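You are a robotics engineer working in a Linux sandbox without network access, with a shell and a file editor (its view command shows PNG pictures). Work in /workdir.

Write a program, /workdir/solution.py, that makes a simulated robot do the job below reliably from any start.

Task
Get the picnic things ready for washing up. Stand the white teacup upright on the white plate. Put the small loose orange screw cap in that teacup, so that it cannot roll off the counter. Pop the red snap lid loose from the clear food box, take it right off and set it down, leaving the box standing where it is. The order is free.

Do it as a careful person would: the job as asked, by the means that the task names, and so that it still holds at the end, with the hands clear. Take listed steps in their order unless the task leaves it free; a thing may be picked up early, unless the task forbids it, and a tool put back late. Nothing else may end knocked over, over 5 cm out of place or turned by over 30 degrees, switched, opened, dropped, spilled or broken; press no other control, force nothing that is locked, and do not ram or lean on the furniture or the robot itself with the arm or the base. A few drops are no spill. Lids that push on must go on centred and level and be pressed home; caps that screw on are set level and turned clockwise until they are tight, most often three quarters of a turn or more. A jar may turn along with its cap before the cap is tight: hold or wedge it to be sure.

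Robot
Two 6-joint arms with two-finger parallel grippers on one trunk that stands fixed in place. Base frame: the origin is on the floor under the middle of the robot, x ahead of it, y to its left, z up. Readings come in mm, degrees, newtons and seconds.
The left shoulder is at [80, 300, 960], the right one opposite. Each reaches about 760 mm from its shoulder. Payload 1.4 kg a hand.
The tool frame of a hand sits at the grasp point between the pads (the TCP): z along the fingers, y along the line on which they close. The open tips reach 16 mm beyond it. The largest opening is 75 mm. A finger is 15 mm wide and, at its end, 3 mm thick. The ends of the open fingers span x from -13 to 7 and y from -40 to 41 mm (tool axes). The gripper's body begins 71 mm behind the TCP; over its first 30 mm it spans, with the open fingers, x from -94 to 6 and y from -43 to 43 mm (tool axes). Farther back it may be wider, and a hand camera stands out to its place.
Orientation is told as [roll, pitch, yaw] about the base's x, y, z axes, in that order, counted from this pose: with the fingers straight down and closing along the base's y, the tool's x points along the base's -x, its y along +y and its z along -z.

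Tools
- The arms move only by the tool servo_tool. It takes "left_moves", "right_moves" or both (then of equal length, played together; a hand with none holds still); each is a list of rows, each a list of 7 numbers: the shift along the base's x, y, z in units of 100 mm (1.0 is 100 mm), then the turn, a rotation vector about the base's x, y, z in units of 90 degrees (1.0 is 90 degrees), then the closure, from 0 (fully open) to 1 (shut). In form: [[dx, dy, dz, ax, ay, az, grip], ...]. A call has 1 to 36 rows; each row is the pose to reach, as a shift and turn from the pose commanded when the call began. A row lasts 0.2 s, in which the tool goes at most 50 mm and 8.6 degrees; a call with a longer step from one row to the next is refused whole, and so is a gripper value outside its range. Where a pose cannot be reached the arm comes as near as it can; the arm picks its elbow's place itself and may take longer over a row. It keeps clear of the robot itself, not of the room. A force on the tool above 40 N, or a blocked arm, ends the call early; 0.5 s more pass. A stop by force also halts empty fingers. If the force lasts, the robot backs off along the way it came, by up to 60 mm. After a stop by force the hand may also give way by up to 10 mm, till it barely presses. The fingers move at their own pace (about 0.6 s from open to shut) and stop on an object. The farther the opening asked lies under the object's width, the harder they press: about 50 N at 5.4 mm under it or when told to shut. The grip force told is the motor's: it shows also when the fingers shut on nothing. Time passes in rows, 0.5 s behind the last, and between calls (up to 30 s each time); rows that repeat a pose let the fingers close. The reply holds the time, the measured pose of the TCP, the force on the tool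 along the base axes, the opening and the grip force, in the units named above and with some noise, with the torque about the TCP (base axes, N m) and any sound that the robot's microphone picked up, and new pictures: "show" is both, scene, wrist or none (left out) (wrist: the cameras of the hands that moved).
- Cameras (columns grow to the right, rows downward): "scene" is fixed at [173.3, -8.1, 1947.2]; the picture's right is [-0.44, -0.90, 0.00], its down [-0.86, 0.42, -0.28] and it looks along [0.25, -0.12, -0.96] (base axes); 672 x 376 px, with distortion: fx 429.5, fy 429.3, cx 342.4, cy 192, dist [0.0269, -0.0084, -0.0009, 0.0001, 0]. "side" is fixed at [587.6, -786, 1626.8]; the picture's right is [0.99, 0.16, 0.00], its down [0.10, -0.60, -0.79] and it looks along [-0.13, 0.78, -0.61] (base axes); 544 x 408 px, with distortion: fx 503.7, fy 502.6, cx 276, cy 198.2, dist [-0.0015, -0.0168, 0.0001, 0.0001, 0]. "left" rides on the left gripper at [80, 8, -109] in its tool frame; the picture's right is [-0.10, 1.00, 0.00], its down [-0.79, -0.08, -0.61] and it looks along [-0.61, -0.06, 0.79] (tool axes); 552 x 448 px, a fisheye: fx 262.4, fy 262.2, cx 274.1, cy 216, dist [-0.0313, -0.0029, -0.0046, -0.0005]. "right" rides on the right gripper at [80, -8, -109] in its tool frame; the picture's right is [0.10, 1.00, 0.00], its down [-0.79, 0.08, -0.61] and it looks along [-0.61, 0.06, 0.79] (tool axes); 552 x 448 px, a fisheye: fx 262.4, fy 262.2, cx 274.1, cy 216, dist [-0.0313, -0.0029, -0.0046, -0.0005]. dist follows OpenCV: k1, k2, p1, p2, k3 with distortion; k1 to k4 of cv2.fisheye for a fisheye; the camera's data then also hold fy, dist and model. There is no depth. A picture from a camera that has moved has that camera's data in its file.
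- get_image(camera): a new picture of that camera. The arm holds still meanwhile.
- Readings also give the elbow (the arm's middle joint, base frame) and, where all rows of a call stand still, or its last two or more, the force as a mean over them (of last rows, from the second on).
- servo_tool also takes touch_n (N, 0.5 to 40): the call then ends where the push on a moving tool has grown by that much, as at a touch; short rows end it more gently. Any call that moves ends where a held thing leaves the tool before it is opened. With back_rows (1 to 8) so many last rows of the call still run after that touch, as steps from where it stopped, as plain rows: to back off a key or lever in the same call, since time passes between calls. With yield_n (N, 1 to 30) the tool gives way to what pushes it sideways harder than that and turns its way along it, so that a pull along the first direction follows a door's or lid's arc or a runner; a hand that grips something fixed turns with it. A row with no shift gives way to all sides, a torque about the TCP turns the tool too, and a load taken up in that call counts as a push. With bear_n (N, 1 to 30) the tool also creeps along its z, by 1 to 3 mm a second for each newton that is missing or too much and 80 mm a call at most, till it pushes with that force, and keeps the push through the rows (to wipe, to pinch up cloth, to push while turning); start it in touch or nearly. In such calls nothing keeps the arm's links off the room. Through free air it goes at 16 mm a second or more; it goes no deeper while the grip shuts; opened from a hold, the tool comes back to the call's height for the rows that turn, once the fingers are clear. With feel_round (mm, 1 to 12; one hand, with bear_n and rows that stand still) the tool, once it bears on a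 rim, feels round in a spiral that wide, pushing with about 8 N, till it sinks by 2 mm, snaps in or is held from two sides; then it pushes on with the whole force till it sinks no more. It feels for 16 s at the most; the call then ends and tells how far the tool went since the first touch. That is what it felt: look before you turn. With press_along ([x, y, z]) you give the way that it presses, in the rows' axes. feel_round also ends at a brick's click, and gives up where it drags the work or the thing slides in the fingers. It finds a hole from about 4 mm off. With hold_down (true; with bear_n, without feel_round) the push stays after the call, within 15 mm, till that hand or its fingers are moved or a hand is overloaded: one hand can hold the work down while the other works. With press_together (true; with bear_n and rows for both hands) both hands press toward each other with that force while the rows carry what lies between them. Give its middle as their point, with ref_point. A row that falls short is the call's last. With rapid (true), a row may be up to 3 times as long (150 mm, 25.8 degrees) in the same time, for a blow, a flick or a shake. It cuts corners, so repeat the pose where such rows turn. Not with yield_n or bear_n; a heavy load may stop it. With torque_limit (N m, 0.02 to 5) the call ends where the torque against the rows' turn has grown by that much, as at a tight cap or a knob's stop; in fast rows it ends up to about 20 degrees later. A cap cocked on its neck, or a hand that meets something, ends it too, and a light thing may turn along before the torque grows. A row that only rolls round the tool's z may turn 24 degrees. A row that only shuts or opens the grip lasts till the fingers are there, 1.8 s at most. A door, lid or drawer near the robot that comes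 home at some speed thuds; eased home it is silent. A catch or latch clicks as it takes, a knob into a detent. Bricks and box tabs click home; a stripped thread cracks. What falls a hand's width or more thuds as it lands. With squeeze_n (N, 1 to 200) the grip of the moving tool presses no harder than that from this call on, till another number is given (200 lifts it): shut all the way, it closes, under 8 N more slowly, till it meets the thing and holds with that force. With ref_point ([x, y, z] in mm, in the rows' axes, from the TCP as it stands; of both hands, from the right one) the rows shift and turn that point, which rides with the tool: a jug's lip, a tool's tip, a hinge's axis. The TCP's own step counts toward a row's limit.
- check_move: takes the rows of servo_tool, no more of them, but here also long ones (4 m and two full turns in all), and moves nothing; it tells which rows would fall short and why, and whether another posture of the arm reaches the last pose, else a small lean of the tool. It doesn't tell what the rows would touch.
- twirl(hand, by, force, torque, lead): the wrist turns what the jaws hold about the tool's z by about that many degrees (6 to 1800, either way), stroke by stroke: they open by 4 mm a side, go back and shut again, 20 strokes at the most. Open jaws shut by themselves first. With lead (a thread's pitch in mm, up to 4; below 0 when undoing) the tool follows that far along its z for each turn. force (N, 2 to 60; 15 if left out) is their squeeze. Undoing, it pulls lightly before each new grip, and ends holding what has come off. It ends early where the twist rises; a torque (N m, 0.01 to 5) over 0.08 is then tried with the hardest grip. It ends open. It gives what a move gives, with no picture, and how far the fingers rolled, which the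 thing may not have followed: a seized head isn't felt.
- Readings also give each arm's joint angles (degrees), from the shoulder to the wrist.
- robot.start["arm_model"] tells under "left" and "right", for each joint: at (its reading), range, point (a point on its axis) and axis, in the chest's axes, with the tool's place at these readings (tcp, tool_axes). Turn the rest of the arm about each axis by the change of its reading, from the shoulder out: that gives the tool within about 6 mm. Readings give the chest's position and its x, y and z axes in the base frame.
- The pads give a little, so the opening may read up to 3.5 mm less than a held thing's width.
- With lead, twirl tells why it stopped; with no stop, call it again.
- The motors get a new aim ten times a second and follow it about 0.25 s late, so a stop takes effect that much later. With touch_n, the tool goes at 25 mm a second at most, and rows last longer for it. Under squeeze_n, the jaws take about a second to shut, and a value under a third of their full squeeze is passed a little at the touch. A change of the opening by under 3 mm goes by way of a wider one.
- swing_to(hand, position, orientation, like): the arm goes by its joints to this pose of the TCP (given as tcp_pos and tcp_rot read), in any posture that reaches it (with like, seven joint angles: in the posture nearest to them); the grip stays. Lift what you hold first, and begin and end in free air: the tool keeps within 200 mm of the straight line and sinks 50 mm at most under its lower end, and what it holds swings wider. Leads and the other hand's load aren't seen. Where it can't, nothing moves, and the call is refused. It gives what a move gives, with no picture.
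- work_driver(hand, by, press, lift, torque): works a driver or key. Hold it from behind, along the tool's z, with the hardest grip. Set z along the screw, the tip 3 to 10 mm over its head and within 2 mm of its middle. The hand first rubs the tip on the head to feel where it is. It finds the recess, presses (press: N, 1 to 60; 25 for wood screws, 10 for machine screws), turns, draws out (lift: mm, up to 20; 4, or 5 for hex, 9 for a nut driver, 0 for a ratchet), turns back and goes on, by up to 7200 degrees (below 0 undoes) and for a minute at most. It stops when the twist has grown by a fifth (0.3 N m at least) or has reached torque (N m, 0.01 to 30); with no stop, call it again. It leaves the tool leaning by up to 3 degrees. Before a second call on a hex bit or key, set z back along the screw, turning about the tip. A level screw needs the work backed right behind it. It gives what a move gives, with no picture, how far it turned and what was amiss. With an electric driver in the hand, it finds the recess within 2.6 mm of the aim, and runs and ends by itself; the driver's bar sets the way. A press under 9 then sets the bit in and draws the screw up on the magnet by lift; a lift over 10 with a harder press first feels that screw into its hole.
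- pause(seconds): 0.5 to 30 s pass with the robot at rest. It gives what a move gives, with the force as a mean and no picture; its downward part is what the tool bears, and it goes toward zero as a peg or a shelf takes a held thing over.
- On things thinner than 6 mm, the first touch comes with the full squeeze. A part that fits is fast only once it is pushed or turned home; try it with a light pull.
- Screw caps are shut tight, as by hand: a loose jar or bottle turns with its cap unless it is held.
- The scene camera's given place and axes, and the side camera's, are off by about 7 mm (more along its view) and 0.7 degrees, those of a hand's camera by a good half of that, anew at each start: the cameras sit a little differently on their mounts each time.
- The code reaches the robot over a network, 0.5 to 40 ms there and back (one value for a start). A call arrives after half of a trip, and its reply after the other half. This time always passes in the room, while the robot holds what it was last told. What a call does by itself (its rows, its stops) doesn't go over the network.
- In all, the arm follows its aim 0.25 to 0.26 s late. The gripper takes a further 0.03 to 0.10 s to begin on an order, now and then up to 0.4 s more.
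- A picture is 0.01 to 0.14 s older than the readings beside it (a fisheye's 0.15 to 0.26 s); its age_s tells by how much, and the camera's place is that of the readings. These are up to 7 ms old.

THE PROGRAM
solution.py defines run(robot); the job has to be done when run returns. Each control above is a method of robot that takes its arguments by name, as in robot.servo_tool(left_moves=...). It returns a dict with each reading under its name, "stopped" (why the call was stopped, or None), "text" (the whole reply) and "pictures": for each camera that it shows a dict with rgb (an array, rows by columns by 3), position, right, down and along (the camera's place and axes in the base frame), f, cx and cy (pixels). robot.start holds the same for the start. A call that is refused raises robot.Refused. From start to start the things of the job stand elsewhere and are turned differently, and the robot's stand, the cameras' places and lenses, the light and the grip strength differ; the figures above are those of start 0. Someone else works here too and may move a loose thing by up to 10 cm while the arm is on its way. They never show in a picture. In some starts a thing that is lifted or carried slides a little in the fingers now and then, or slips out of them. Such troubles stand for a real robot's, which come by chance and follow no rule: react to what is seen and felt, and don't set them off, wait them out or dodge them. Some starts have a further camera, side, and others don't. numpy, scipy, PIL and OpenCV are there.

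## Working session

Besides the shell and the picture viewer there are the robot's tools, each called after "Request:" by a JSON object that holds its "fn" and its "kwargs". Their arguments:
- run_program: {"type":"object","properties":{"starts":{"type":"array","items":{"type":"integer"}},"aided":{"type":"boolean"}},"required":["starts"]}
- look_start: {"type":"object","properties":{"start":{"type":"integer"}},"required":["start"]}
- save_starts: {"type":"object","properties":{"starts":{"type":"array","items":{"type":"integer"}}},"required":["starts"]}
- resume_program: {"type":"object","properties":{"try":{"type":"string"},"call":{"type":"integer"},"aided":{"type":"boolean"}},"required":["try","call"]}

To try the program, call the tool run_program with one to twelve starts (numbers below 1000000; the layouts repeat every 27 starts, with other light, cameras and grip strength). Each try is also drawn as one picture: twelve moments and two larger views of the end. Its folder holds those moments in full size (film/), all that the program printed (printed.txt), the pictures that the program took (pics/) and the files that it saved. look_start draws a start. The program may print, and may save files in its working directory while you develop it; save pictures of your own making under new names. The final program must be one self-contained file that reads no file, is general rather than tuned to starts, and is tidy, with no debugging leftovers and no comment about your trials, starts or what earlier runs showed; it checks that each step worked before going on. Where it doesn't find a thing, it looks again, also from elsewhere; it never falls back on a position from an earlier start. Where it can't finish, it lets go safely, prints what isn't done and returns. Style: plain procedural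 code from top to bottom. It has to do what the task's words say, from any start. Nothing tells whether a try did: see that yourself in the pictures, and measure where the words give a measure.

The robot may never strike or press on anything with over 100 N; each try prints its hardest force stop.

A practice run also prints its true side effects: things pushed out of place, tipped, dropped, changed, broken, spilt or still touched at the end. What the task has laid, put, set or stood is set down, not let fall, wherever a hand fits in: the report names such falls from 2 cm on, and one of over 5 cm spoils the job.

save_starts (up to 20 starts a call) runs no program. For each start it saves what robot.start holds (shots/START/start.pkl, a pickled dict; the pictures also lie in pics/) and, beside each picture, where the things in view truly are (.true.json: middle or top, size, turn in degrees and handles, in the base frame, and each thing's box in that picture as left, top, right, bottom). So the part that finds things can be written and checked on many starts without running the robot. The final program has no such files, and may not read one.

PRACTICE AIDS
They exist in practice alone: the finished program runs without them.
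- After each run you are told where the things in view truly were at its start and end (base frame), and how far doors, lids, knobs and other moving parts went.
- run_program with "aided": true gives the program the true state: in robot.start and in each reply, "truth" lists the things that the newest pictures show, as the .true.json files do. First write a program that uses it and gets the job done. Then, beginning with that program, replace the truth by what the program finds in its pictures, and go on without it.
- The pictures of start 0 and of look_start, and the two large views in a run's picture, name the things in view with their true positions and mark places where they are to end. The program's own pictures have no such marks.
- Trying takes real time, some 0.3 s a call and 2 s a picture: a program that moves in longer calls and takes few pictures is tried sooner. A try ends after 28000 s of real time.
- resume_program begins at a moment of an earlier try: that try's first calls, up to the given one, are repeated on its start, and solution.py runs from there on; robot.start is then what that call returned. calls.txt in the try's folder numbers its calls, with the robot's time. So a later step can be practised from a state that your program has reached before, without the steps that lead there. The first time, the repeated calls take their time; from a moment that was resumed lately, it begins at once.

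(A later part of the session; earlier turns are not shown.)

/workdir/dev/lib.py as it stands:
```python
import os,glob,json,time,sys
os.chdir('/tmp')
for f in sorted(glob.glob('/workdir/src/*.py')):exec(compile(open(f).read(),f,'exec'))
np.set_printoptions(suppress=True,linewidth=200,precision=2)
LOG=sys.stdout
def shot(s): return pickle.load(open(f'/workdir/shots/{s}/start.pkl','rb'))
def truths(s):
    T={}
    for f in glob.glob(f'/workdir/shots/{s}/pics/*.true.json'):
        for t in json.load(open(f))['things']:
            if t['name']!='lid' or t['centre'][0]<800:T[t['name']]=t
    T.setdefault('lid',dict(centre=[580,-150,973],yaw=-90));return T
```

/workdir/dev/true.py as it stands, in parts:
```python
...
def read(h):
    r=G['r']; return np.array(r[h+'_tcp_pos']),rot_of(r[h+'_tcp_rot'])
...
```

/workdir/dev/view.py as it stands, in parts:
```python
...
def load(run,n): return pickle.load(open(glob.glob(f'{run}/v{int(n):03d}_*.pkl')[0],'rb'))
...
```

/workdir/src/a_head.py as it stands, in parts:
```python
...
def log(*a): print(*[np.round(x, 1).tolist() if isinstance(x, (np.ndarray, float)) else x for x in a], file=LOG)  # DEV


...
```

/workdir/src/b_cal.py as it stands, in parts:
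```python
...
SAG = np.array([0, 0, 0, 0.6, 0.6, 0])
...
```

Request:
{"fn": "run_program", "kwargs": {"starts": [82,83,84,85,87,88,90,93,94,97,103,106], "aided": true}}

```text
start 82: the program ran to its end; ended at 143 s after 95 calls; force stops 0; side effects: none; picture: runs/052_start82/film.png
truly, at the start (base frame, mm): teacup middle [494.0, 277.0, 945.0], turned 148.0 degrees; side plate middle [620.0, -10.0, 924.0], turned -90.0 degrees; orange bottle cap middle [471.0, -185.0, 922.0], turned 104.0 degrees; food box middle [580.0, -250.0, 944.0], turned -90.0 degrees; blue snack bag middle [482.0, 606.0, 940.0], turned 166.0 degrees; lid middle [580.0, -250.0, 973.0], turned -90.0 degrees; towel drawer middle [629.0, 399.0, 783.0], slid to -0.0 (shut 0.0, open 450.0)
truly, at the end (base frame, mm): teacup middle [633.0, -21.0, 951.0], turned 87.0 degrees; side plate middle [620.0, -10.0, 924.0], turned -90.0 degrees; orange bottle cap middle [629.0, -25.0, 935.0], turned 86.0 degrees; food box middle [580.0, -247.0, 944.0], turned -90.0 degrees; blue snack bag middle [482.0, 606.0, 940.0], turned 166.0 degrees; lid middle [471.0, -241.0, 927.0], turned -89.0 degrees
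truly, parts that move: towel drawer slides from 0 (shut) to 450 (open) mm: -0 at the start, -0 to -0 on the way, -0 at the end; kettle switch turns from 0 (shut) to 14 (open) degrees: 0 at the start, 0 to 0 on the way, 0 at the end; kettle lid turns from 0 (shut) to 82 (open) degrees: -0 at the start, -0 to -0 on the way, -0 at the end; kitchen scale tare button slides from 0 (shut) to 2 (open) mm: -0 at the start, -0 to -0 on the way, -0 at the end; toaster browning dial turns from 0 (shut) to 250 (open) degrees: 100 at the start, 100 to 100 on the way, 100 at the end; toaster cancel button slides from 0 (shut) to 2 (open) mm: -0 at the start, -0 to -0 on the way, -0 at the end

start 83: the program ran to its end; ended at 150 s after 99 calls; force stops 0; side effects: none; picture: runs/052_start83/film.png
truly, at the start (base frame, mm): teacup middle [500.0, 328.0, 945.0], turned 72.0 degrees; side plate middle [620.0, 90.0, 924.0], turned -90.0 degrees; orange bottle cap middle [479.0, -137.0, 922.0], turned 24.0 degrees; food box middle [580.0, -150.0, 944.0], turned -90.0 degrees; blue snack bag middle [482.0, 706.0, 940.0], turned 166.0 degrees
truly, at the end (base frame, mm): teacup middle [627.0, 93.0, 951.0], turned 29.0 degrees; side plate middle [620.0, 90.0, 924.0], turned -90.0 degrees; orange bottle cap middle [612.0, 90.0, 935.0], turned 32.0 degrees; food box middle [581.0, -144.0, 944.0], turned -91.0 degrees; lid middle [463.0, -140.0, 927.0], turned -90.0 degrees
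truly, parts that move: kettle switch turns from 0 (shut) to 14 (open) degrees: 0 at the start, 0 to 0 on the way, 0 at the end; kitchen scale tare button slides from 0 (shut) to 2 (open) mm: -0 at the start, -0 to -0 on the way, -0 at the end; kettle lid turns from 0 (shut) to 82 (open) degrees: -0 at the start, -0 to -0 on the way, -0 at the end; toaster browning dial turns from 0 (shut) to 250 (open) degrees: 100 at the start, 100 to 100 on the way, 100 at the end; toaster cancel button slides from 0 (shut) to 2 (open) mm: -0 at the start, -0 to -0 on the way, -0 at the end

start 84: the program ran to its end; ended at 142 s after 97 calls; force stops 0; side effects: none; picture: runs/052_start84/film.png
truly, at the start (base frame, mm): teacup middle [607.0, 277.0, 945.0], turned 9.0 degrees; side plate middle [540.0, 109.0, 924.0], turned 91.0 degrees; orange bottle cap middle [496.0, -64.0, 922.0], turned -62.0 degrees; food box middle [580.0, -200.0, 944.0], turned -90.0 degrees; blue snack bag middle [482.0, 656.0, 940.0], turned 166.0 degrees; towel drawer middle [629.0, 449.0, 783.0], slid to -0.0 (shut 0.0, open 450.0); lid middle [580.0, -200.0, 973.0], turned -90.0 degrees
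truly, at the end (base frame, mm): teacup middle [550.0, 111.0, 951.0], turned 5.0 degrees; side plate middle [540.0, 109.0, 924.0], turned 91.0 degrees; orange bottle cap middle [531.0, 111.0, 935.0], turned -28.0 degrees; food box middle [578.0, -198.0, 944.0], turned -89.0 degrees; blue snack bag middle [482.0, 656.0, 940.0], turned 166.0 degrees; lid middle [465.0, -181.0, 927.0], turned -87.0 degrees
truly, parts that move: towel drawer slides from 0 (shut) to 450 (open) mm: -0 at the start, -0 to -0 on the way, -0 at the end; kettle switch turns from 0 (shut) to 14 (open) degrees: 0 at the start, 0 to 0 on the way, 0 at the end; kitchen scale tare button slides from 0 (shut) to 2 (open) mm: -0 at the start, -0 to -0 on the way, -0 at the end; kettle lid turns from 0 (shut) to 82 (open) degrees: -0 at the start, -0 to -0 on the way, -0 at the end; toaster cancel button slides from 0 (shut) to 2 (open) mm: -0 at the start, -0 to -0 on the way, -0 at the end; toaster browning dial turns from 0 (shut) to 250 (open) degrees: 100 at the start, 100 to 100 on the way, 100 at the end

start 85: the program ran to its end; ended at 150 s after 100 calls; force stops 0; side effects: none; picture: runs/052_start85/film.png
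truly, at the start (base frame, mm): teacup middle [522.0, 211.0, 945.0], turned -142.0 degrees; side plate middle [558.0, 15.0, 924.0], turned -82.0 degrees; orange bottle cap middle [464.0, -189.0, 922.0], turned 20.0 degrees; food box middle [580.0, -250.0, 944.0], turned -90.0 degrees; blue snack bag middle [482.0, 606.0, 940.0], turned 166.0 degrees; lid middle [580.0, -250.0, 973.0], turned -90.0 degrees; towel drawer middle [629.0, 399.0, 783.0], slid to -0.0 (shut 0.0, open 450.0)
truly, at the end (base frame, mm): teacup middle [548.0, 9.0, 951.0], turned -146.0 degrees; side plate middle [558.0, 15.0, 924.0], turned -82.0 degrees; orange bottle cap middle [550.0, 17.0, 935.0], turned 59.0 degrees; food box middle [578.0, -245.0, 944.0], turned -91.0 degrees; blue snack bag middle [482.0, 606.0, 940.0], turned 166.0 degrees; lid middle [465.0, -204.0, 927.0], turned -90.0 degrees
truly, parts that move: towel drawer slides from 0 (shut) to 450 (open) mm: -0 at the start, -0 to -0 on the way, -0 at the end; kettle switch turns from 0 (shut) to 14 (open) degrees: 0 at the start, 0 to 0 on the way, 0 at the end; kettle lid turns from 0 (shut) to 82 (open) degrees: -0 at the start, -0 to -0 on the way, -0 at the end; kitchen scale tare button slides from 0 (shut) to 2 (open) mm: -0 at the start, -0 to -0 on the way, -0 at the end; toaster cancel button slides from 0 (shut) to 2 (open) mm: -0 at the start, -0 to -0 on the way, -0 at the end; toaster browning dial turns from 0 (shut) to 250 (open) degrees: 100 at the start, 100 to 100 on the way, 100 at the end

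start 87: the program ran to its end; ended at 183 s after 121 calls; force stops 0; side effects: none; picture: runs/052_start87/film.png
truly, at the start (base frame, mm): teacup middle [476.0, 152.0, 945.0], turned 160.0 degrees; side plate middle [639.0, -99.0, 924.0], turned 179.0 degrees; orange bottle cap middle [497.0, -252.0, 922.0], turned -13.0 degrees; food box middle [580.0, -300.0, 944.0], turned -90.0 degrees; blue snack bag middle [482.0, 556.0, 940.0], turned 166.0 degrees; lid middle [580.0, -300.0, 973.0], turned -90.0 degrees; towel drawer middle [629.0, 349.0, 783.0], slid to -0.0 (shut 0.0, open 450.0)
truly, at the end (base frame, mm): teacup middle [630.0, -94.0, 951.0], turned 138.0 degrees; side plate middle [639.0, -99.0, 924.0], turned 179.0 degrees; orange bottle cap middle [638.0, -102.0, 935.0], turned 16.0 degrees; food box middle [582.0, -296.0, 944.0], turned -92.0 degrees; blue snack bag middle [482.0, 556.0, 940.0], turned 166.0 degrees; lid middle [469.0, -317.0, 927.0], turned -90.0 degrees
truly, parts that move: towel drawer slides from 0 (shut) to 450 (open) mm: -0 at the start, -0 to -0 on the way, -0 at the end; kitchen scale tare button slides from 0 (shut) to 2 (open) mm: -0 at the start, -0 to -0 on the way, -0 at the end; kettle switch turns from 0 (shut) to 14 (open) degrees: 0 at the start, 0 to 0 on the way, 0 at the end; kettle lid turns from 0 (shut) to 82 (open) degrees: -0 at the start, -0 to -0 on the way, -0 at the end; toaster browning dial turns from 0 (shut) to 250 (open) degrees: 100 at the start, 100 to 100 on the way, 100 at the end; toaster cancel button slides from 0 (shut) to 2 (open) mm: -0 at the start, -0 to -0 on the way, -0 at the end

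start 88: the program ran to its end; ended at 153 s after 106 calls; force stops 0; side effects: none; picture: runs/052_start88/film.png
truly, at the start (base frame, mm): teacup middle [520.0, 261.0, 945.0], turned 80.0 degrees; side plate middle [497.0, 22.0, 924.0], turned 67.0 degrees; orange bottle cap middle [458.0, -195.0, 922.0], turned -107.0 degrees; food box middle [580.0, -250.0, 944.0], turned -90.0 degrees; blue snack bag middle [482.0, 606.0, 940.0], turned 166.0 degrees; lid middle [580.0, -250.0, 973.0], turned -90.0 degrees; towel drawer middle [629.0, 399.0, 783.0], slid to -0.0 (shut 0.0, open 450.0)
truly, at the end (base frame, mm): teacup middle [505.0, 27.0, 951.0], turned 31.0 degrees; side plate middle [497.0, 22.0, 924.0], turned 67.0 degrees; orange bottle cap middle [489.0, 26.0, 935.0], turned -112.0 degrees; food box middle [585.0, -246.0, 944.0], turned -92.0 degrees; blue snack bag middle [482.0, 606.0, 940.0], turned 166.0 degrees; lid middle [463.0, -218.0, 927.0], turned -92.0 degrees
truly, parts that move: towel drawer slides from 0 (shut) to 450 (open) mm: -0 at the start, -0 to -0 on the way, -0 at the end; kettle switch turns from 0 (shut) to 14 (open) degrees: 0 at the start, 0 to 0 on the way, 0 at the end; kettle lid turns from 0 (shut) to 82 (open) degrees: -0 at the start, -0 to -0 on the way, -0 at the end; kitchen scale tare button slides from 0 (shut) to 2 (open) mm: -0 at the start, -0 to -0 on the way, -0 at the end; toaster browning dial turns from 0 (shut) to 250 (open) degrees: 100 at the start, 100 to 100 on the way, 100 at the end; toaster cancel button slides from 0 (shut) to 2 (open) mm: -0 at the start, -0 to -0 on the way, -0 at the end

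start 90: the program ran to its end; ended at 181 s after 120 calls; force stops 0; side effects: none; picture: runs/052_start90/film.png
truly, at the start (base frame, mm): teacup middle [517.0, 234.0, 945.0], turned 60.0 degrees; side plate middle [620.0, -10.0, 924.0], turned -90.0 degrees; orange bottle cap middle [491.0, -219.0, 922.0], turned -141.0 degrees; food box middle [580.0, -250.0, 944.0], turned -90.0 degrees; blue snack bag middle [482.0, 606.0, 940.0], turned 166.0 degrees; lid middle [580.0, -250.0, 973.0], turned -90.0 degrees; towel drawer middle [629.0, 399.0, 783.0], slid to -0.0 (shut 0.0, open 450.0)
truly, at the end (base frame, mm): teacup middle [624.0, -3.0, 951.0], turned 35.0 degrees; side plate middle [620.0, -10.0, 924.0], turned -90.0 degrees; orange bottle cap middle [615.0, -12.0, 935.0], turned -96.0 degrees; food box middle [580.0, -244.0, 944.0], turned -92.0 degrees; blue snack bag middle [482.0, 606.0, 940.0], turned 166.0 degrees; lid middle [462.0, -190.0, 927.0], turned -91.0 degrees
truly, parts that move: towel drawer slides from 0 (shut) to 450 (open) mm: -0 at the start, -0 to -0 on the way, -0 at the end; kitchen scale tare button slides from 0 (shut) to 2 (open) mm: -0 at the start, -0 to -0 on the way, -0 at the end; kettle switch turns from 0 (shut) to 14 (open) degrees: 0 at the start, 0 to 0 on the way, 0 at the end; kettle lid turns from 0 (shut) to 82 (open) degrees: -0 at the start, -0 to -0 on the way, -0 at the end; toaster cancel button slides from 0 (shut) to 2 (open) mm: -0 at the start, -0 to -0 on the way, -0 at the end; toaster browning dial turns from 0 (shut) to 250 (open) degrees: 100 at the start, 100 to 100 on the way, 100 at the end

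start 93: the program ran to its end; ended at 153 s after 103 calls; force stops 0; side effects: none; picture: runs/052_start93/film.png
truly, at the start (base frame, mm): teacup middle [526.0, 207.0, 945.0], turned 51.0 degrees; side plate middle [614.0, -55.0, 924.0], turned -90.0 degrees; orange bottle cap middle [481.0, -97.0, 922.0], turned -9.0 degrees; food box middle [580.0, -250.0, 944.0], turned -90.0 degrees; blue snack bag middle [482.0, 606.0, 940.0], turned 166.0 degrees; lid middle [580.0, -250.0, 973.0], turned -90.0 degrees; towel drawer middle [629.0, 399.0, 783.0], slid to -0.0 (shut 0.0, open 450.0)
truly, at the end (base frame, mm): teacup middle [629.0, -56.0, 951.0], turned 13.0 degrees; side plate middle [614.0, -55.0, 924.0], turned -90.0 degrees; orange bottle cap middle [615.0, -55.0, 935.0], turned -20.0 degrees; food box middle [573.0, -248.0, 944.0], turned -90.0 degrees; lid middle [460.0, -228.0, 927.0], turned -89.0 degrees
truly, parts that move: towel drawer slides from 0 (shut) to 450 (open) mm: -0 at the start, -0 to -0 on the way, -0 at the end; kettle switch turns from 0 (shut) to 14 (open) degrees: 0 at the start, 0 to 0 on the way, 0 at the end; kettle lid turns from 0 (shut) to 82 (open) degrees: -0 at the start, -0 to -0 on the way, -0 at the end; kitchen scale tare button slides from 0 (shut) to 2 (open) mm: -0 at the start, -0 to -0 on the way, -0 at the end; toaster browning dial turns from 0 (shut) to 250 (open) degrees: 100 at the start, 100 to 100 on the way, 100 at the end; toaster cancel button slides from 0 (shut) to 2 (open) mm: -0 at the start, -0 to -0 on the way, -0 at the end

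start 94: the program ran to its end; ended at 164 s after 111 calls; force stops 0; side effects: none; picture: runs/052_start94/film.png
truly, at the start (base frame, mm): teacup middle [511.0, 342.0, 945.0], turned 141.0 degrees; side plate middle [620.0, 90.0, 924.0], turned -90.0 degrees; orange bottle cap middle [447.0, -127.0, 922.0], turned -9.0 degrees; food box middle [580.0, -150.0, 944.0], turned -90.0 degrees; blue snack bag middle [482.0, 706.0, 940.0], turned 166.0 degrees
truly, at the end (base frame, mm): teacup middle [615.0, 99.0, 951.0], turned 96.0 degrees; side plate middle [620.0, 90.0, 924.0], turned -90.0 degrees; orange bottle cap middle [612.0, 88.0, 935.0], turned -4.0 degrees; food box middle [581.0, -147.0, 944.0], turned -91.0 degrees; blue snack bag middle [482.0, 706.0, 940.0], turned 166.0 degrees; lid middle [458.0, -138.0, 927.0], turned -91.0 degrees
truly, parts that move: kitchen scale tare button slides from 0 (shut) to 2 (open) mm: -0 at the start, -0 to -0 on the way, -0 at the end; kettle switch turns from 0 (shut) to 14 (open) degrees: 0 at the start, 0 to 0 on the way, 0 at the end; kettle lid turns from 0 (shut) to 82 (open) degrees: -0 at the start, -0 to -0 on the way, -0 at the end; toaster cancel button slides from 0 (shut) to 2 (open) mm: -0 at the start, -0 to -0 on the way, -0 at the end; toaster browning dial turns from 0 (shut) to 250 (open) degrees: 100 at the start, 100 to 100 on the way, 100 at the end

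start 97: the program ran to its end; ended at 245 s after 167 calls; force stops 0; side effects: none; picture: runs/052_start97/film.png
truly, at the start (base frame, mm): teacup middle [464.0, 68.0, 945.0], turned -178.0 degrees; side plate middle [620.0, -110.0, 924.0], turned -90.0 degrees; orange bottle cap middle [467.0, -342.0, 922.0], turned 17.0 degrees; food box middle [580.0, -350.0, 944.0], turned -90.0 degrees; blue snack bag middle [482.0, 506.0, 940.0], turned 166.0 degrees; lid middle [580.0, -350.0, 973.0], turned -90.0 degrees; towel drawer middle [629.0, 299.0, 783.0], slid to -0.0 (shut 0.0, open 450.0)
truly, at the end (base frame, mm): teacup middle [616.0, -103.0, 951.0], turned 133.0 degrees; side plate middle [620.0, -110.0, 924.0], turned -90.0 degrees; orange bottle cap middle [632.0, -113.0, 935.0], turned 8.0 degrees; food box middle [587.0, -329.0, 944.0], turned -93.0 degrees; blue snack bag middle [482.0, 506.0, 940.0], turned 166.0 degrees; lid middle [471.0, -349.0, 927.0], turned -92.0 degrees
truly, parts that move: towel drawer slides from 0 (shut) to 450 (open) mm: -0 at the start, -0 to -0 on the way, -0 at the end; kitchen scale tare button slides from 0 (shut) to 2 (open) mm: -0 at the start, -0 to -0 on the way, -0 at the end; kettle switch turns from 0 (shut) to 14 (open) degrees: 0 at the start, 0 to 0 on the way, 0 at the end; kettle lid turns from 0 (shut) to 82 (open) degrees: -0 at the start, -0 to -0 on the way, -0 at the end; toaster browning dial turns from 0 (shut) to 250 (open) degrees: 100 at the start, 100 to 100 on the way, 100 at the end; toaster cancel button slides from 0 (shut) to 2 (open) mm: -0 at the start, -0 to -0 on the way, -0 at the end
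Trouble: the cap or the cup is out of reach.
Trouble: the cap or the cup is out of reach.
Trouble: the cap or the cup is out of reach.
Trouble: the cap or the cup is out of reach.
Trouble: the lid is still on fast.
Trouble: the lid is still on fast.

start 103: the program ran to its end; ended at 175 s after 115 calls; force stops 0; side effects: none; picture: runs/052_start103/film.png
truly, at the start (base frame, mm): teacup middle [579.0, 277.0, 945.0], turned -97.0 degrees; side plate middle [527.0, 58.0, 924.0], turned 164.0 degrees; orange bottle cap middle [573.0, -132.0, 922.0], turned -1.0 degrees; food box middle [580.0, -250.0, 944.0], turned -90.0 degrees; blue snack bag middle [482.0, 606.0, 940.0], turned 166.0 degrees; lid middle [580.0, -250.0, 973.0], turned -90.0 degrees; towel drawer middle [629.0, 399.0, 783.0], slid to -0.0 (shut 0.0, open 450.0)
truly, at the end (base frame, mm): teacup middle [517.0, 49.0, 951.0], turned -131.0 degrees; side plate middle [527.0, 58.0, 924.0], turned 164.0 degrees; orange bottle cap middle [532.0, 55.0, 935.0], turned 48.0 degrees; food box middle [580.0, -248.0, 944.0], turned -91.0 degrees; blue snack bag middle [482.0, 606.0, 940.0], turned 166.0 degrees; lid middle [469.0, -232.0, 927.0], turned -91.0 degrees
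truly, parts that move: towel drawer slides from 0 (shut) to 450 (open) mm: -0 at the start, -0 to -0 on the way, -0 at the end; kettle switch turns from 0 (shut) to 14 (open) degrees: 0 at the start, 0 to 0 on the way, 0 at the end; kitchen scale tare button slides from 0 (shut) to 2 (open) mm: -0 at the start, -0 to -0 on the way, -0 at the end; kettle lid turns from 0 (shut) to 82 (open) degrees: -0 at the start, -0 to -0 on the way, -0 at the end; toaster cancel button slides from 0 (shut) to 2 (open) mm: -0 at the start, -0 to -0 on the way, -0 at the end; toaster browning dial turns from 0 (shut) to 250 (open) degrees: 100 at the start, 100 to 100 on the way, 100 at the end

start 106: the program ran to its end; ended at 174 s after 119 calls; force stops 0; side effects: none; picture: runs/052_start106/film.png
truly, at the start (base frame, mm): teacup middle [505.0, 270.0, 945.0], turned 148.0 degrees; side plate middle [522.0, 0.0, 924.0], turned -74.0 degrees; orange bottle cap middle [504.0, -176.0, 922.0], turned -68.0 degrees; food box middle [580.0, -250.0, 944.0], turned -90.0 degrees; blue snack bag middle [482.0, 606.0, 940.0], turned 166.0 degrees; lid middle [580.0, -250.0, 973.0], turned -90.0 degrees; towel drawer middle [629.0, 399.0, 783.0], slid to -0.0 (shut 0.0, open 450.0)
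truly, at the end (base frame, mm): teacup middle [516.0, 10.0, 951.0], turned 101.0 degrees; side plate middle [522.0, 0.0, 924.0], turned -74.0 degrees; orange bottle cap middle [512.0, 4.0, 935.0], turned -52.0 degrees; food box middle [583.0, -246.0, 944.0], turned -92.0 degrees; blue snack bag middle [482.0, 606.0, 940.0], turned 166.0 degrees; lid middle [467.0, -209.0, 927.0], turned -92.0 degrees
truly, parts that move: towel drawer slides from 0 (shut) to 450 (open) mm: -0 at the start, -0 to -0 on the way, -0 at the end; kitchen scale tare button slides from 0 (shut) to 2 (open) mm: -0 at the start, -0 to -0 on the way, -0 at the end; kettle switch turns from 0 (shut) to 14 (open) degrees: 0 at the start, 0 to 0 on the way, 0 at the end; kettle lid turns from 0 (shut) to 82 (open) degrees: -0 at the start, -0 to -0 on the way, -0 at the end; toaster cancel button slides from 0 (shut) to 2 (open) mm: -0 at the start, -0 to -0 on the way, -0 at the end; toaster browning dial turns from 0 (shut) to 250 (open) degrees: 100 at the start, 100 to 100 on the way, 100 at the end
```

```bash
cd /workdir; cat > dev/ev2.sh <<'EOF'
cd /workdir; for R in runs/$1*; do echo "${R#runs/}: $(grep "TROUBLE\|REFOUND\|MOVED\|SAG\|heard\|stopped\|out of reach\|RESYNC\|  foot\|open 0\.[0-9] \|survey .* None" $R/log.txt | grep -v "survey cap None\|heard: pop$" | sed "s/\.0\([],  ]\)/\1/g; s/ F \[[^]]*\]//; s/stopped in row[^|]*stopped in row/stopped in row/; s/^ *//; s/ lift \[.*//; s/SAG \[[^,]*,[^,]*,\([^,]*\),.*\] \([0-9]*\).*\[.*/SAG\1 \2/; s/, 914, [-0-9.]*\]/]/g; s/.*open 0[ .].*/SHUT/" | uniq | cut -c1-120 | tr '\n' ';')"; done
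EOF
sh dev/ev2.sh 052; cat > dev/slides.py <<'EOF'
exec(open('/workdir/dev/view.py').read().split("if __name__")[0])
N={'teacup':'cup','orange bottle cap':'cap','lid':'lid'}
for pat in sys.argv[1:]:
  for run in sorted(glob.glob('/workdir/runs/'+pat)):
    out=[]
    for f in sorted(glob.glob(run+'/v*.pkl')):
        d=pickle.load(open(f,'rb'))
        if not d['load'] or not d['truth'] or 'fingers' not in d['cam']: continue
        for h,L in d['load'].items():
            P,R=d['pose'][h]; W=L@R.T+P; th='cap' if len(L)==24 else 'cup' if len(L)==72 else 'lid'
            for t in d['truth']:
                if N.get(t['name'])==th and t['centre'][0]<800:
                    dz=t['centre'][2]-(W[:,2].max()+W[:,2].min())/2-4*(th=='lid')
                    if abs(dz)>3.5 or th=='cup' and t['tilt']>6: out.append(f"{th}{f.split('/v')[-1][1:3]} {dz:+.0f}/{t['tilt']:.0f}")
    if out: print(run.split('/')[-1],*out)
EOF
python3 dev/slides.py "052*"
```

```text
052_start103: SAG 0.8 71;foot 6 -1;
052_start106: REFOUND cap [574.8, -129.7];SAG 0.2 64;foot 5 -1;
052_start82: SAG -0.3 44;foot 6 -1;
052_start83: SAG 1.3 60;foot 5 -1;
052_start84: MOVED cup [594.5, 274.2] [528.4, 298.2];SAG 2.7 74;foot 6 -3;
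052_start85: SAG 2.4 53;foot 5 -1;
052_start87: SAG 2.2 50;foot 5 -1;
052_start88: SAG 1.3 81;foot 5 1;
052_start90: SAG 0.7 49;foot 5 0;
052_start93: SAG -0.8 47;foot 7 -4;
052_start94: SAG 0.3 55;foot 5 0;
052_start97: TROUBLE the cap or the cup is out of reach;SAG 7 41;r t 110.9 [555.7, -416.5, 947.6] open 66.6 stopped in row 2 (right hand): the held thing left the tool; the commanded po;TROUBLE the lid is still on fast;r t 153.9 [559.5, -409.1, 951.9] open 67.1 stopped in row 2 (right hand): the held thing left the tool; the commanded po;TROUBLE the lid is still on fast;foot 4 1;
052_start106 cap15 -4/15 cap17 -5/15
052_start82 cup17 -5/14 cup19 -4/17
052_start93 cup17 -0/8 cup19 -1/8
```

```bash
cd /workdir && wc -l src/*.py && ls runs | tail -15 && cat dev/build.sh && cat dev/lg.sh
```

```text
  171 src/a_head.py
  216 src/b_cal.py
  227 src/c_find.py
  245 src/d_move.py
  182 src/e_plan.py
  460 src/f_steps.py
  100 src/z_run.py
 1601 total
051_start57
051_start58
051_start61
052_start103
052_start106
052_start82
052_start83
052_start84
052_start85
052_start87
052_start88
052_start90
052_start93
052_start94
052_start97
cd /workdir; if [ "$1" = final ]; then cat src/*.py | grep -v '# DEV$' > solution.py; else cat src/*.py > solution.py; fi; python3 -m py_compile solution.py; rm -rf __pycache__
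cd /workdir; R=$(ls -d runs/*_start$1|tail -1); echo $R; cat $R/printed.txt | tail -8; grep -v "${2:-^    try\|^    guess\|picture\|settled\|  look }" $R/log.txt | sed 's/scene \[.*//; s/\.0\([],  ]\)/\1/g; s/stopped in row[^|]*stopped in row/stopped in row/' | cut -c1-${3:-200}
```

```bash
cd /workdir && cat src/a_head.py src/b_cal.py
```

```text
"""Picnic things: cap into the teacup, teacup onto the plate, snap lid off the food box.

Units are mm and degrees, in the base frame. A pose is a pair (TCP, rotation matrix).
"""
import pickle  # DEV
import re

import cv2
import numpy as np
from scipy.optimize import least_squares
from scipy.spatial.transform import Rotation

HANDS = ("left", "right")
OTHER = {"left": "right", "right": "left"}
UP = np.array([0.0, 0.0, 1.0])
DOWN = np.diag([-1.0, 1.0, -1.0])

# The counter and the sizes of the things.
COUNTER = 914.0
FRONT_EDGE = 370.0
BACK_ROW = 715.0
PLATE_RADIUS, PLATE_HEIGHT, PLATE_FLOOR = 99.5, 20.0, 9.0
CUP_RADIUS, CUP_HEIGHT, CUP_FLOOR, CUP_TAPER = 43.0, 62.0, 8.0, 8.0
CUP_PROFILE = np.array([[18, 0], [19, 4], [29, 12], [36, 23], [40, 38], [43, 62.0]])
CAP_RADIUS, CAP_HEIGHT = 13.5, 16.0
LID_LENGTH, LID_WIDTH, LID_CORNER, LID_HEIGHT, LID_SEAT = 168.0, 96.0, 28.0, 17.0, 51.0
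LID_FLAPS = 4.0  # how high the flaps at its corners keep the lid over the counter
LEAST_HOLD = {"cap": 11.0, "cup": 1.2, "box": 61.0, "lid": 11.0}  # openings under which a grip has failed

# The arms: links, limits and friction of yaw, shoulder, elbow, wrist, swing and roll.
ARM_BASE = {"left": np.array([60.0, 300.0, 960.0]), "right": np.array([60.0, -300.0, 960.0])}
SHOULDER_OFFSET, ELBOW_BEND = 20.0, 13.78
LINKS = np.array([264.0, 252.3, 74.0])
WRIST_TO_TCP = np.array([44.3, 0.0, 166.2])
JOINT_LOW = np.array([-120.0, -88.0, 28.0, -88.0, 2.0, -118.0])
JOINT_HIGH = np.array([120.0, 118.0, 175.0, 88.0, 178.0, 118.0])
JOINT_STOPS = JOINT_LOW + [0, 0.3, -9, 0.3, 0.3, 0.3], JOINT_HIGH - 0.3
FRICTION = np.array([0.2, 0.55, 0.45, 0.4, 0.3, 0.3])
FULL_OPENING = 75.0
FINGER_OUTLINE = np.array([
    [8.3, 23.2, -62.7], [8.3, 22.1, -54.7], [8.3, 6.8, -17.7], [8.3, 3.2, -0.7], [8.3, 1.9, 9.9],
    [6.8, 0, 13.1], [-1.2, 0, 13.8], [-14.4, 0, 2.3], [-25.5, 0, -14.7], [-39.4, 0, -35.7]])

S = {}  # what is known at present: readings, calibration, places of the things
LOG = open("log.txt", "w", buffering=1)  # DEV
def log(*a): print(*[np.round(x, 1).tolist() if isinstance(x, (np.ndarray, float)) else x for x in a], file=LOG)  # DEV


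# ---------------------------------------------------------------- geometry and kinematics

def about(axis, degrees):
    """Rotation about the x, y or z axis (0, 1 or 2)."""
    c, s = np.cos(np.radians(degrees)), np.sin(np.radians(degrees))
    i, j = (axis + 1) % 3, (axis + 2) % 3
    rot = np.eye(3)
    rot[i, i], rot[i, j], rot[j, i], rot[j, j] = c, -s, s, c
    return rot


def turn(vector):
    return Rotation.from_rotvec(np.radians(vector)).as_matrix()


def turn_between(first, second):
    return np.degrees(Rotation.from_matrix(second @ first.T).as_rotvec())


def heading(degrees):
    return about(2, degrees)[:, 0]


def bearing(vector):
    return np.degrees(np.arctan2(vector[1], vector[0]))


def wrap(degrees):
    return (degrees + 180) % 360 - 180


def gap(first, second):
    """Distance as seen from above."""
    return np.linalg.norm(np.asarray(first)[..., :2] - np.asarray(second)[..., :2], axis=-1)


def attitude(azimuth, tilt, roll=0.0):
    """The tool pointing toward azimuth, raised by tilt from straight down."""
    return about(2, azimuth) @ about(1, -tilt) @ about(2, roll) @ DOWN


def pose_with(tool_point, place, rot):
    """The pose that puts a point of the tool frame at a place."""
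    return place - rot @ tool_point, rot


def shifted(pose, shift):
    return pose[0] + shift, pose[1]


def forward(hand, q):
    pitch = q[1] + q[2] + q[3]
    slopes = np.radians([q[1], q[1] + q[2] - ELBOW_BEND, pitch])
    wrist = [SHOULDER_OFFSET + LINKS @ np.sin(slopes), 0, LINKS @ np.cos(slopes)]
    plane = about(2, q[0])
    rot = plane @ about(1, pitch - 180) @ about(0, q[4] - 90) @ about(2, q[5]) @ DOWN
    return ARM_BASE[hand] + plane @ wrist + rot @ WRIST_TO_TCP, rot


def inverse(hand, pose):
    """Joint angles of a pose; out of reach, the elbow comes out straight."""
    wrist = pose[0] - pose[1] @ WRIST_TO_TCP - ARM_BASE[hand]
    yaw = bearing(wrist)
    m = about(2, -yaw) @ pose[1] @ DOWN
    pitch = np.arctan2(m[0, 2], m[2, 2]) + np.pi
    out = np.hypot(wrist[0], wrist[1]) - SHOULDER_OFFSET - LINKS[2] * np.sin(pitch)
    rise = wrist[2] - LINKS[2] * np.cos(pitch)
    upper, fore = LINKS[:2]
    bend = np.arccos(np.clip((out**2 + rise**2 - upper**2 - fore**2) / (2 * upper * fore), -1, 1))
    shoulder = np.arctan2(out, rise) - np.arctan2(fore * np.sin(bend), upper + fore * np.cos(bend))
    angles = [shoulder, bend, pitch - shoulder - bend,
              np.arccos(np.clip(m[1, 2], -1, 1)), np.arctan2(m[1, 0], m[1, 1])]
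    return np.r_[yaw, np.degrees(angles) + [0, ELBOW_BEND, -ELBOW_BEND, 0, 0]]


# ---------------------------------------------------------------- cameras

def axes(cam):
    return np.array([cam["right"], cam["down"], cam["along"]], float)


def placed(cam, position, frame):
    return {**cam, "position": position, "right": frame[0], "down": frame[1], "along": frame[2]}


def project(cam, points):
    v = (points - np.asarray(cam["position"])) @ axes(cam).T
    k = cam["dist"]
    if cam.get("model") == "fisheye":
        r = np.hypot(v[..., 0], v[..., 1]) + 1e-9
        t = np.arctan2(r, v[..., 2])
        u = np.minimum(t, 1.3)**2
        s = t * (1 + u * (k[0] + u * (k[1] + u * (k[2] + u * k[3])))) / r
        x, y = v[..., 0] * s, v[..., 1] * s
    else:
        a, b = v[..., 0] / v[..., 2], v[..., 1] / v[..., 2]
        u = a * a + b * b
        s = 1 + u * (k[0] + u * (k[1] + u * k[4]))
        x = a * s + 2 * k[2] * a * b + k[3] * (u + 2 * a * a)
        y = b * s + 2 * k[3] * a * b + k[2] * (u + 2 * b * b)
    return np.stack([cam["cx"] + cam["f"] * x, cam["cy"] + cam["fy"] * y], -1)


def in_view(cam, pixels):
    height, width = cam["rgb"].shape[:2]
    x, y = pixels[..., 0], pixels[..., 1]
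    seen = (x > 1) & (x < width - 2) & (y > 1) & (y < height - 2)
    if cam.get("model") == "fisheye":
        seen &= np.hypot(x - cam["cx"], y - cam["cy"]) < cam["f"]
    return seen


def sample(image, pixels):
    return cv2.remap(image, pixels.astype(np.float32), None, cv2.INTER_LINEAR)


def top_view(cam, image, z, xs, ys):
    """The image laid onto the level plane at z (rows along x), and where it is in view."""
    x, y = np.meshgrid(xs, ys, indexing="ij")
    pixels = project(cam, np.dstack([x, y, np.full(x.shape, z)]))
    return sample(image, pixels), in_view(cam, pixels)


# ---------------------------------------------------------------- calibration
# The readings and the cameras' given places are off. Each hand picture is matched with the
# scene picture by the counter's grain; a Kalman filter turns the matches into the errors of
# the scene camera (turn, shift) and of each arm (joints, hand, and a part that comes and goes).

CELL = 2.0
MAP_X, MAP_Y = np.arange(FRONT_EDGE - 20, 900, CELL), np.arange(-760, 600, CELL)
SCENE_SPREAD = [0.6, 0.6, 0.6, 6, 6, 10]
ARM_SPREAD = [0.8, 0.7, 1.3, 2.5, 1.8, 1.8, 0.4, 0.4, 0.4, 1, 1, 1.5, 0.4, 6, 6, 3]
PASSING_SPREAD = np.array([0.35, 0.35, 0.35, 1.0, 1.0, 1.0])
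ARM_ERRORS = {"left": np.arange(6, 28), "right": np.arange(28, 50)}
BACKLASH = np.array([0.22, 0.06, 0.06, 0.12, 0.24, 0.22])
SAG = np.array([0, 0, 0, 0.6, 0.6, 0])


def note_pose(hand, pose):
    change = inverse(hand, pose) - inverse(hand, S["read"].get(hand, pose))
    S["slack"][hand] = np.clip(S["slack"][hand] + change / 0.3, -1, 1)
    S["read"][hand] = pose


def note(reply):
    """Take in a reply's readings."""
    S["reply"] = reply
    S["truth"] = reply.get("truth") or S.get("truth")  # DEV
    for hand in HANDS:
        rot = Rotation.from_euler("xyz", reply[hand + "_tcp_rot"], degrees=True).as_matrix()
        note_pose(hand, (np.array(reply[hand + "_tcp_pos"], float), rot @ DOWN))


def read_joints(hand):
    return inverse(hand, S["read"][hand])


def opening(hand):
    return S["reply"][hand + "_opening"]


def joint_errors(hand, q, e):
    """Offsets, backlash on the side of the last motion, and the wrist's sag."""
    pitch, swing = np.radians([q[1:4].sum(), q[4]])
    lever = np.array([0, 0, 0, np.sin(pitch), -np.cos(pitch) * np.cos(swing), 0])
    return e[:6] - (1 + e[12]) * BACKLASH * S["slack"][hand] + SAG * lever


def corrected(hand, q, errors):
    e = errors[ARM_ERRORS[hand]]
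    place, rot = forward(hand, q + joint_errors(hand, q, e))
    return place + rot @ e[9:12] + e[13:16] + e[19:], turn(e[16:19]) @ rot @ turn(e[6:9])


def true_pose(hand):
    return corrected(hand, read_joints(hand), S["errors"])


def joints_for(hand, pose):
    """The joint readings at which the hand truly has this pose."""
    e = S["errors"][ARM_ERRORS[hand]]
    rot = turn(-e[16:19]) @ pose[1] @ turn(-e[6:9])
    q = inverse(hand, (pose[0] - rot @ e[9:12] - e[13:16] - e[19:], rot))
    return q - joint_errors(hand, q, e)


def scene_camera(cam, errors):
    return placed(cam, np.asarray(cam["position"]) + errors[3:6], axes(cam) @ turn(errors[:3]).T)


def hand_camera(hand, cam, errors):
    place, rot = corrected(hand, read_joints(hand), errors)
    offset, frame = S["mount"][hand]
    return placed(cam, place + rot @ offset, frame @ rot.T)


def measure_mount(hand, cam):
    """The camera's place in the tool frame, from the outline of the fingers in its picture."""
    place, rot = S["read"][hand]
    cam = placed(cam, (cam["position"] - place) @ rot, axes(cam) @ rot)
    points, steps = [], []
    for side in (1, -1):
        corners = (FINGER_OUTLINE + [0, opening(hand) / 2, 0]) * [1, side, 1]
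        for a, b in zip(corners[:-1], corners[1:]):
            points.append(a + (np.arange(8) + 0.5)[:, None] / 8 * (b - a))
            steps.append(np.tile((b - a) * 0.01 * side, (8, 1)))
    points, steps = np.vstack(points), np.vstack(steps)
    light = np.log(cv2.GaussianBlur(cam["rgb"].astype(np.float32), (0, 0), 0.6) + 20)
    light = 3 * light - 2 * light.mean(2, keepdims=True)
    along = project(cam, points + steps) - project(cam, points)
    length = np.linalg.norm(along, axis=1, keepdims=True)
    across = 0.8 * along[:, ::-1] * [1, -1] / length
    weight = np.sqrt(length.reshape(-1, 8).mean(1))
    best = np.zeros(3)
    for span, wide, deep in ((10, 21, 7), (1.5, 7, 9), (0.4, 5, 7)):
        line = np.linspace(-span, span, wide)
        grid = np.stack(np.meshgrid(line, line, np.linspace(-1.5 * span, 1.5 * span, deep)), -1)
        shifts = best + grid.reshape(-1, 3) @ axes(cam)
        pixels = project(cam, points + shifts[:, None])
        edge = sample(light, pixels + across) - sample(light, pixels - across)
        edge = np.linalg.norm(edge.reshape(len(shifts), -1, 8, 3).mean(2), axis=2)
        best = shifts[(np.sqrt(edge + 0.02) @ weight).argmax()]
    return cam["position"] - best, axes(cam)


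def grain(gray, seen):
    """Band-passed log brightness: the counter's pattern without light and shade."""
    weight = seen.astype(np.float32)
    light = np.log(gray + 8) * weight
    fine, broad = (cv2.GaussianBlur(light, (0, 0), s) / (cv2.GaussianBlur(weight, (0, 0), s) + 1e-4)
                   for s in (0.7, 4))
    return np.clip(fine - broad, -0.5, 0.5) * weight


def gray_of(cam):
    return cam["rgb"].astype(np.float32).mean(2)


def peak_offset(before, peak, after):
    return 0.5 * (before - after) / (before - 2 * peak + after - 1e-9)


def match_grain(scene, cam, search, half=11):
    """Places of the same patches of counter, as the scene camera and as the hand camera have them."""
    centre = cam["position"]
    span = min(330, 3.5 * (centre[2] - COUNTER) + 90)
    xs, ys = MAP_X[abs(MAP_X - centre[0]) < span], MAP_Y[abs(MAP_Y - centre[1]) < span]
    if min(len(xs), len(ys)) < 3 * half:
        return np.zeros((2, 0, 3))
    wide = [v[0] + CELL * np.arange(-search, len(v) + search) for v in (xs, ys)]
    pattern = grain(*top_view(scene, gray_of(scene), COUNTER, *wide))
    fine = [v[0] + CELL / 2 * (np.arange(2 * len(v)) - 0.5) for v in (xs, ys)]
    view, seen = top_view(cam, gray_of(cam), COUNTER, *fine)
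    view = cv2.resize(cv2.GaussianBlur(view, (0, 0), 1.5), (len(ys), len(xs)), interpolation=cv2.INTER_AREA)
    seen = seen[::2, ::2] & seen[1::2, 1::2]
    view, size, pairs = grain(view, seen), 2 * half + 1, []
    for i in range(0, len(xs) - size, half):
        for j in range(0, len(ys) - size, half):
            patch = view[i:i + size, j:j + size]
            if seen[i:i + size, j:j + size].mean() < 0.9 or patch.std() < 0.02:
                continue
            window = pattern[i:i + size + 2 * search, j:j + size + 2 * search]
            fit = cv2.matchTemplate(window, patch, cv2.TM_CCOEFF_NORMED)
            a, b = np.unravel_index(fit.argmax(), fit.shape)
            if fit[a, b] > 0.5 and 0 < min(a, b) and max(a, b) < 2 * search:
                shift = [a - search + peak_offset(*fit[a - 1:a + 2, b]),
                         b - search + peak_offset(*fit[a, b - 1:b + 2]), 0]
                spot = np.array([xs[i + half], ys[j + half], COUNTER])
                pairs.append([spot + CELL * np.array(shift), spot])
    return np.array(pairs).reshape(-1, 2, 3).transpose(1, 0, 2)


def plane_slopes(cam, spots):
    """How points seen on the counter move as the camera turns and shifts: (n, 2, 6)."""
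    rays = spots - cam["position"]
    moves = np.stack([np.radians(np.cross(e, rays)) for e in np.eye(3)] + [e + 0 * rays for e in np.eye(3)], -1)
    return moves[:, :2] - (rays[:, :2] / rays[:, 2:])[..., None] * moves[:, 2:]


def camera_slopes(hand, cam, errors):
    """How the hand camera turns and shifts with each error: (6, errors)."""
    slopes = np.zeros((6, len(errors)))
    here = hand_camera(hand, cam, errors)
    for k in ARM_ERRORS[hand]:
        there = hand_camera(hand, cam, errors + 0.01 * np.eye(len(errors))[k])
        slopes[:, k] = 100 * np.r_[turn_between(axes(here).T, axes(there).T), there["position"] - here["position"]]
    return slopes


def calibrate(hand, picture):
    """Learn from a hand picture; tells how many patches of counter agreed."""
    passing = ARM_ERRORS[hand][16:]
    q = read_joints(hand)
    keep = np.ones(len(S["errors"]))
    keep[passing] = 0.9 * np.exp(-np.abs(q - S["looked_from"].get(hand, q)).sum() / 60)
    prior, spread = S["errors"] * keep, S["spread"] * np.outer(keep, keep)
    spread[passing, passing] += (1 - keep[passing]**2) * PASSING_SPREAD**2
    S["errors"], S["spread"], S["looked_from"][hand] = prior, spread, q
    errors, agreed = prior, 0
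    for search, tolerance in ((24, 5.0), (8, 3.0), (4, 1.5))[S["good_looks"][hand] >= 3:]:
        scene, cam = scene_camera(S["scene"], errors), hand_camera(hand, picture, errors)
        there, here = match_grain(scene, cam, search)
        if len(here) < 10:
            return 0
        _, inliers = cv2.findHomography(*[(v - cam["position"])[:, :2] for v in (here, there)], cv2.RANSAC, tolerance)
        if inliers is None or inliers.sum() < 10:
            return 0
        there, here = there[inliers[:, 0] > 0], here[inliers[:, 0] > 0]
        slopes = plane_slopes(cam, here) @ camera_slopes(hand, picture, errors)
        slopes[..., :6] = -plane_slopes(scene, there)
        miss = (there - here)[:, :2] + slopes @ (errors - prior)
        noise = (0.6 + (gap(here, cam["position"]) / 300)**2) * np.sqrt(max(1, len(here) / 40))
        left = np.zeros(len(here))
        for _ in range(4):
            weight = 1 / noise**2 / (1 + left**2)
            certainty = np.linalg.inv(spread) + np.einsum("n,nai,naj->ij", weight, slopes, slopes)
            change = np.linalg.solve(certainty, np.einsum("n,nai,na->i", weight, slopes, miss))
            left = np.linalg.norm(miss - slopes @ change, axis=1)
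        errors, agreed = prior + change, int((left < 1.5).sum())
    surprise = change @ np.linalg.solve(spread, change)
    log("    look", hand, agreed, len(here), "surprise", surprise, "moved", corrected(hand, q, errors)[0] - corrected(hand, q, prior)[0], "scene", errors[:6])  # DEV
    if agreed < 10 or surprise > 2 * agreed + 20:
        return 0
    S["errors"], S["spread"] = errors, np.linalg.inv(certainty)
    S["good_looks"][hand] += agreed >= 25
    return agreed


def begin_calibration(start):
    spread = np.r_[SCENE_SPREAD, ARM_SPREAD, PASSING_SPREAD, ARM_SPREAD, PASSING_SPREAD]
    S.update(read={}, scene=start["pictures"]["scene"], errors=np.zeros(len(spread)),
             spread=np.diag(spread**2), looked_from={}, good_looks=dict.fromkeys(HANDS, 0),
             slack={hand: np.zeros(6) for hand in HANDS})
    note(start)
    S["mount"] = {hand: measure_mount(hand, start["pictures"][hand]) for hand in HANDS}
    for hand in HANDS:
        calibrate(hand, start["pictures"][hand])
```

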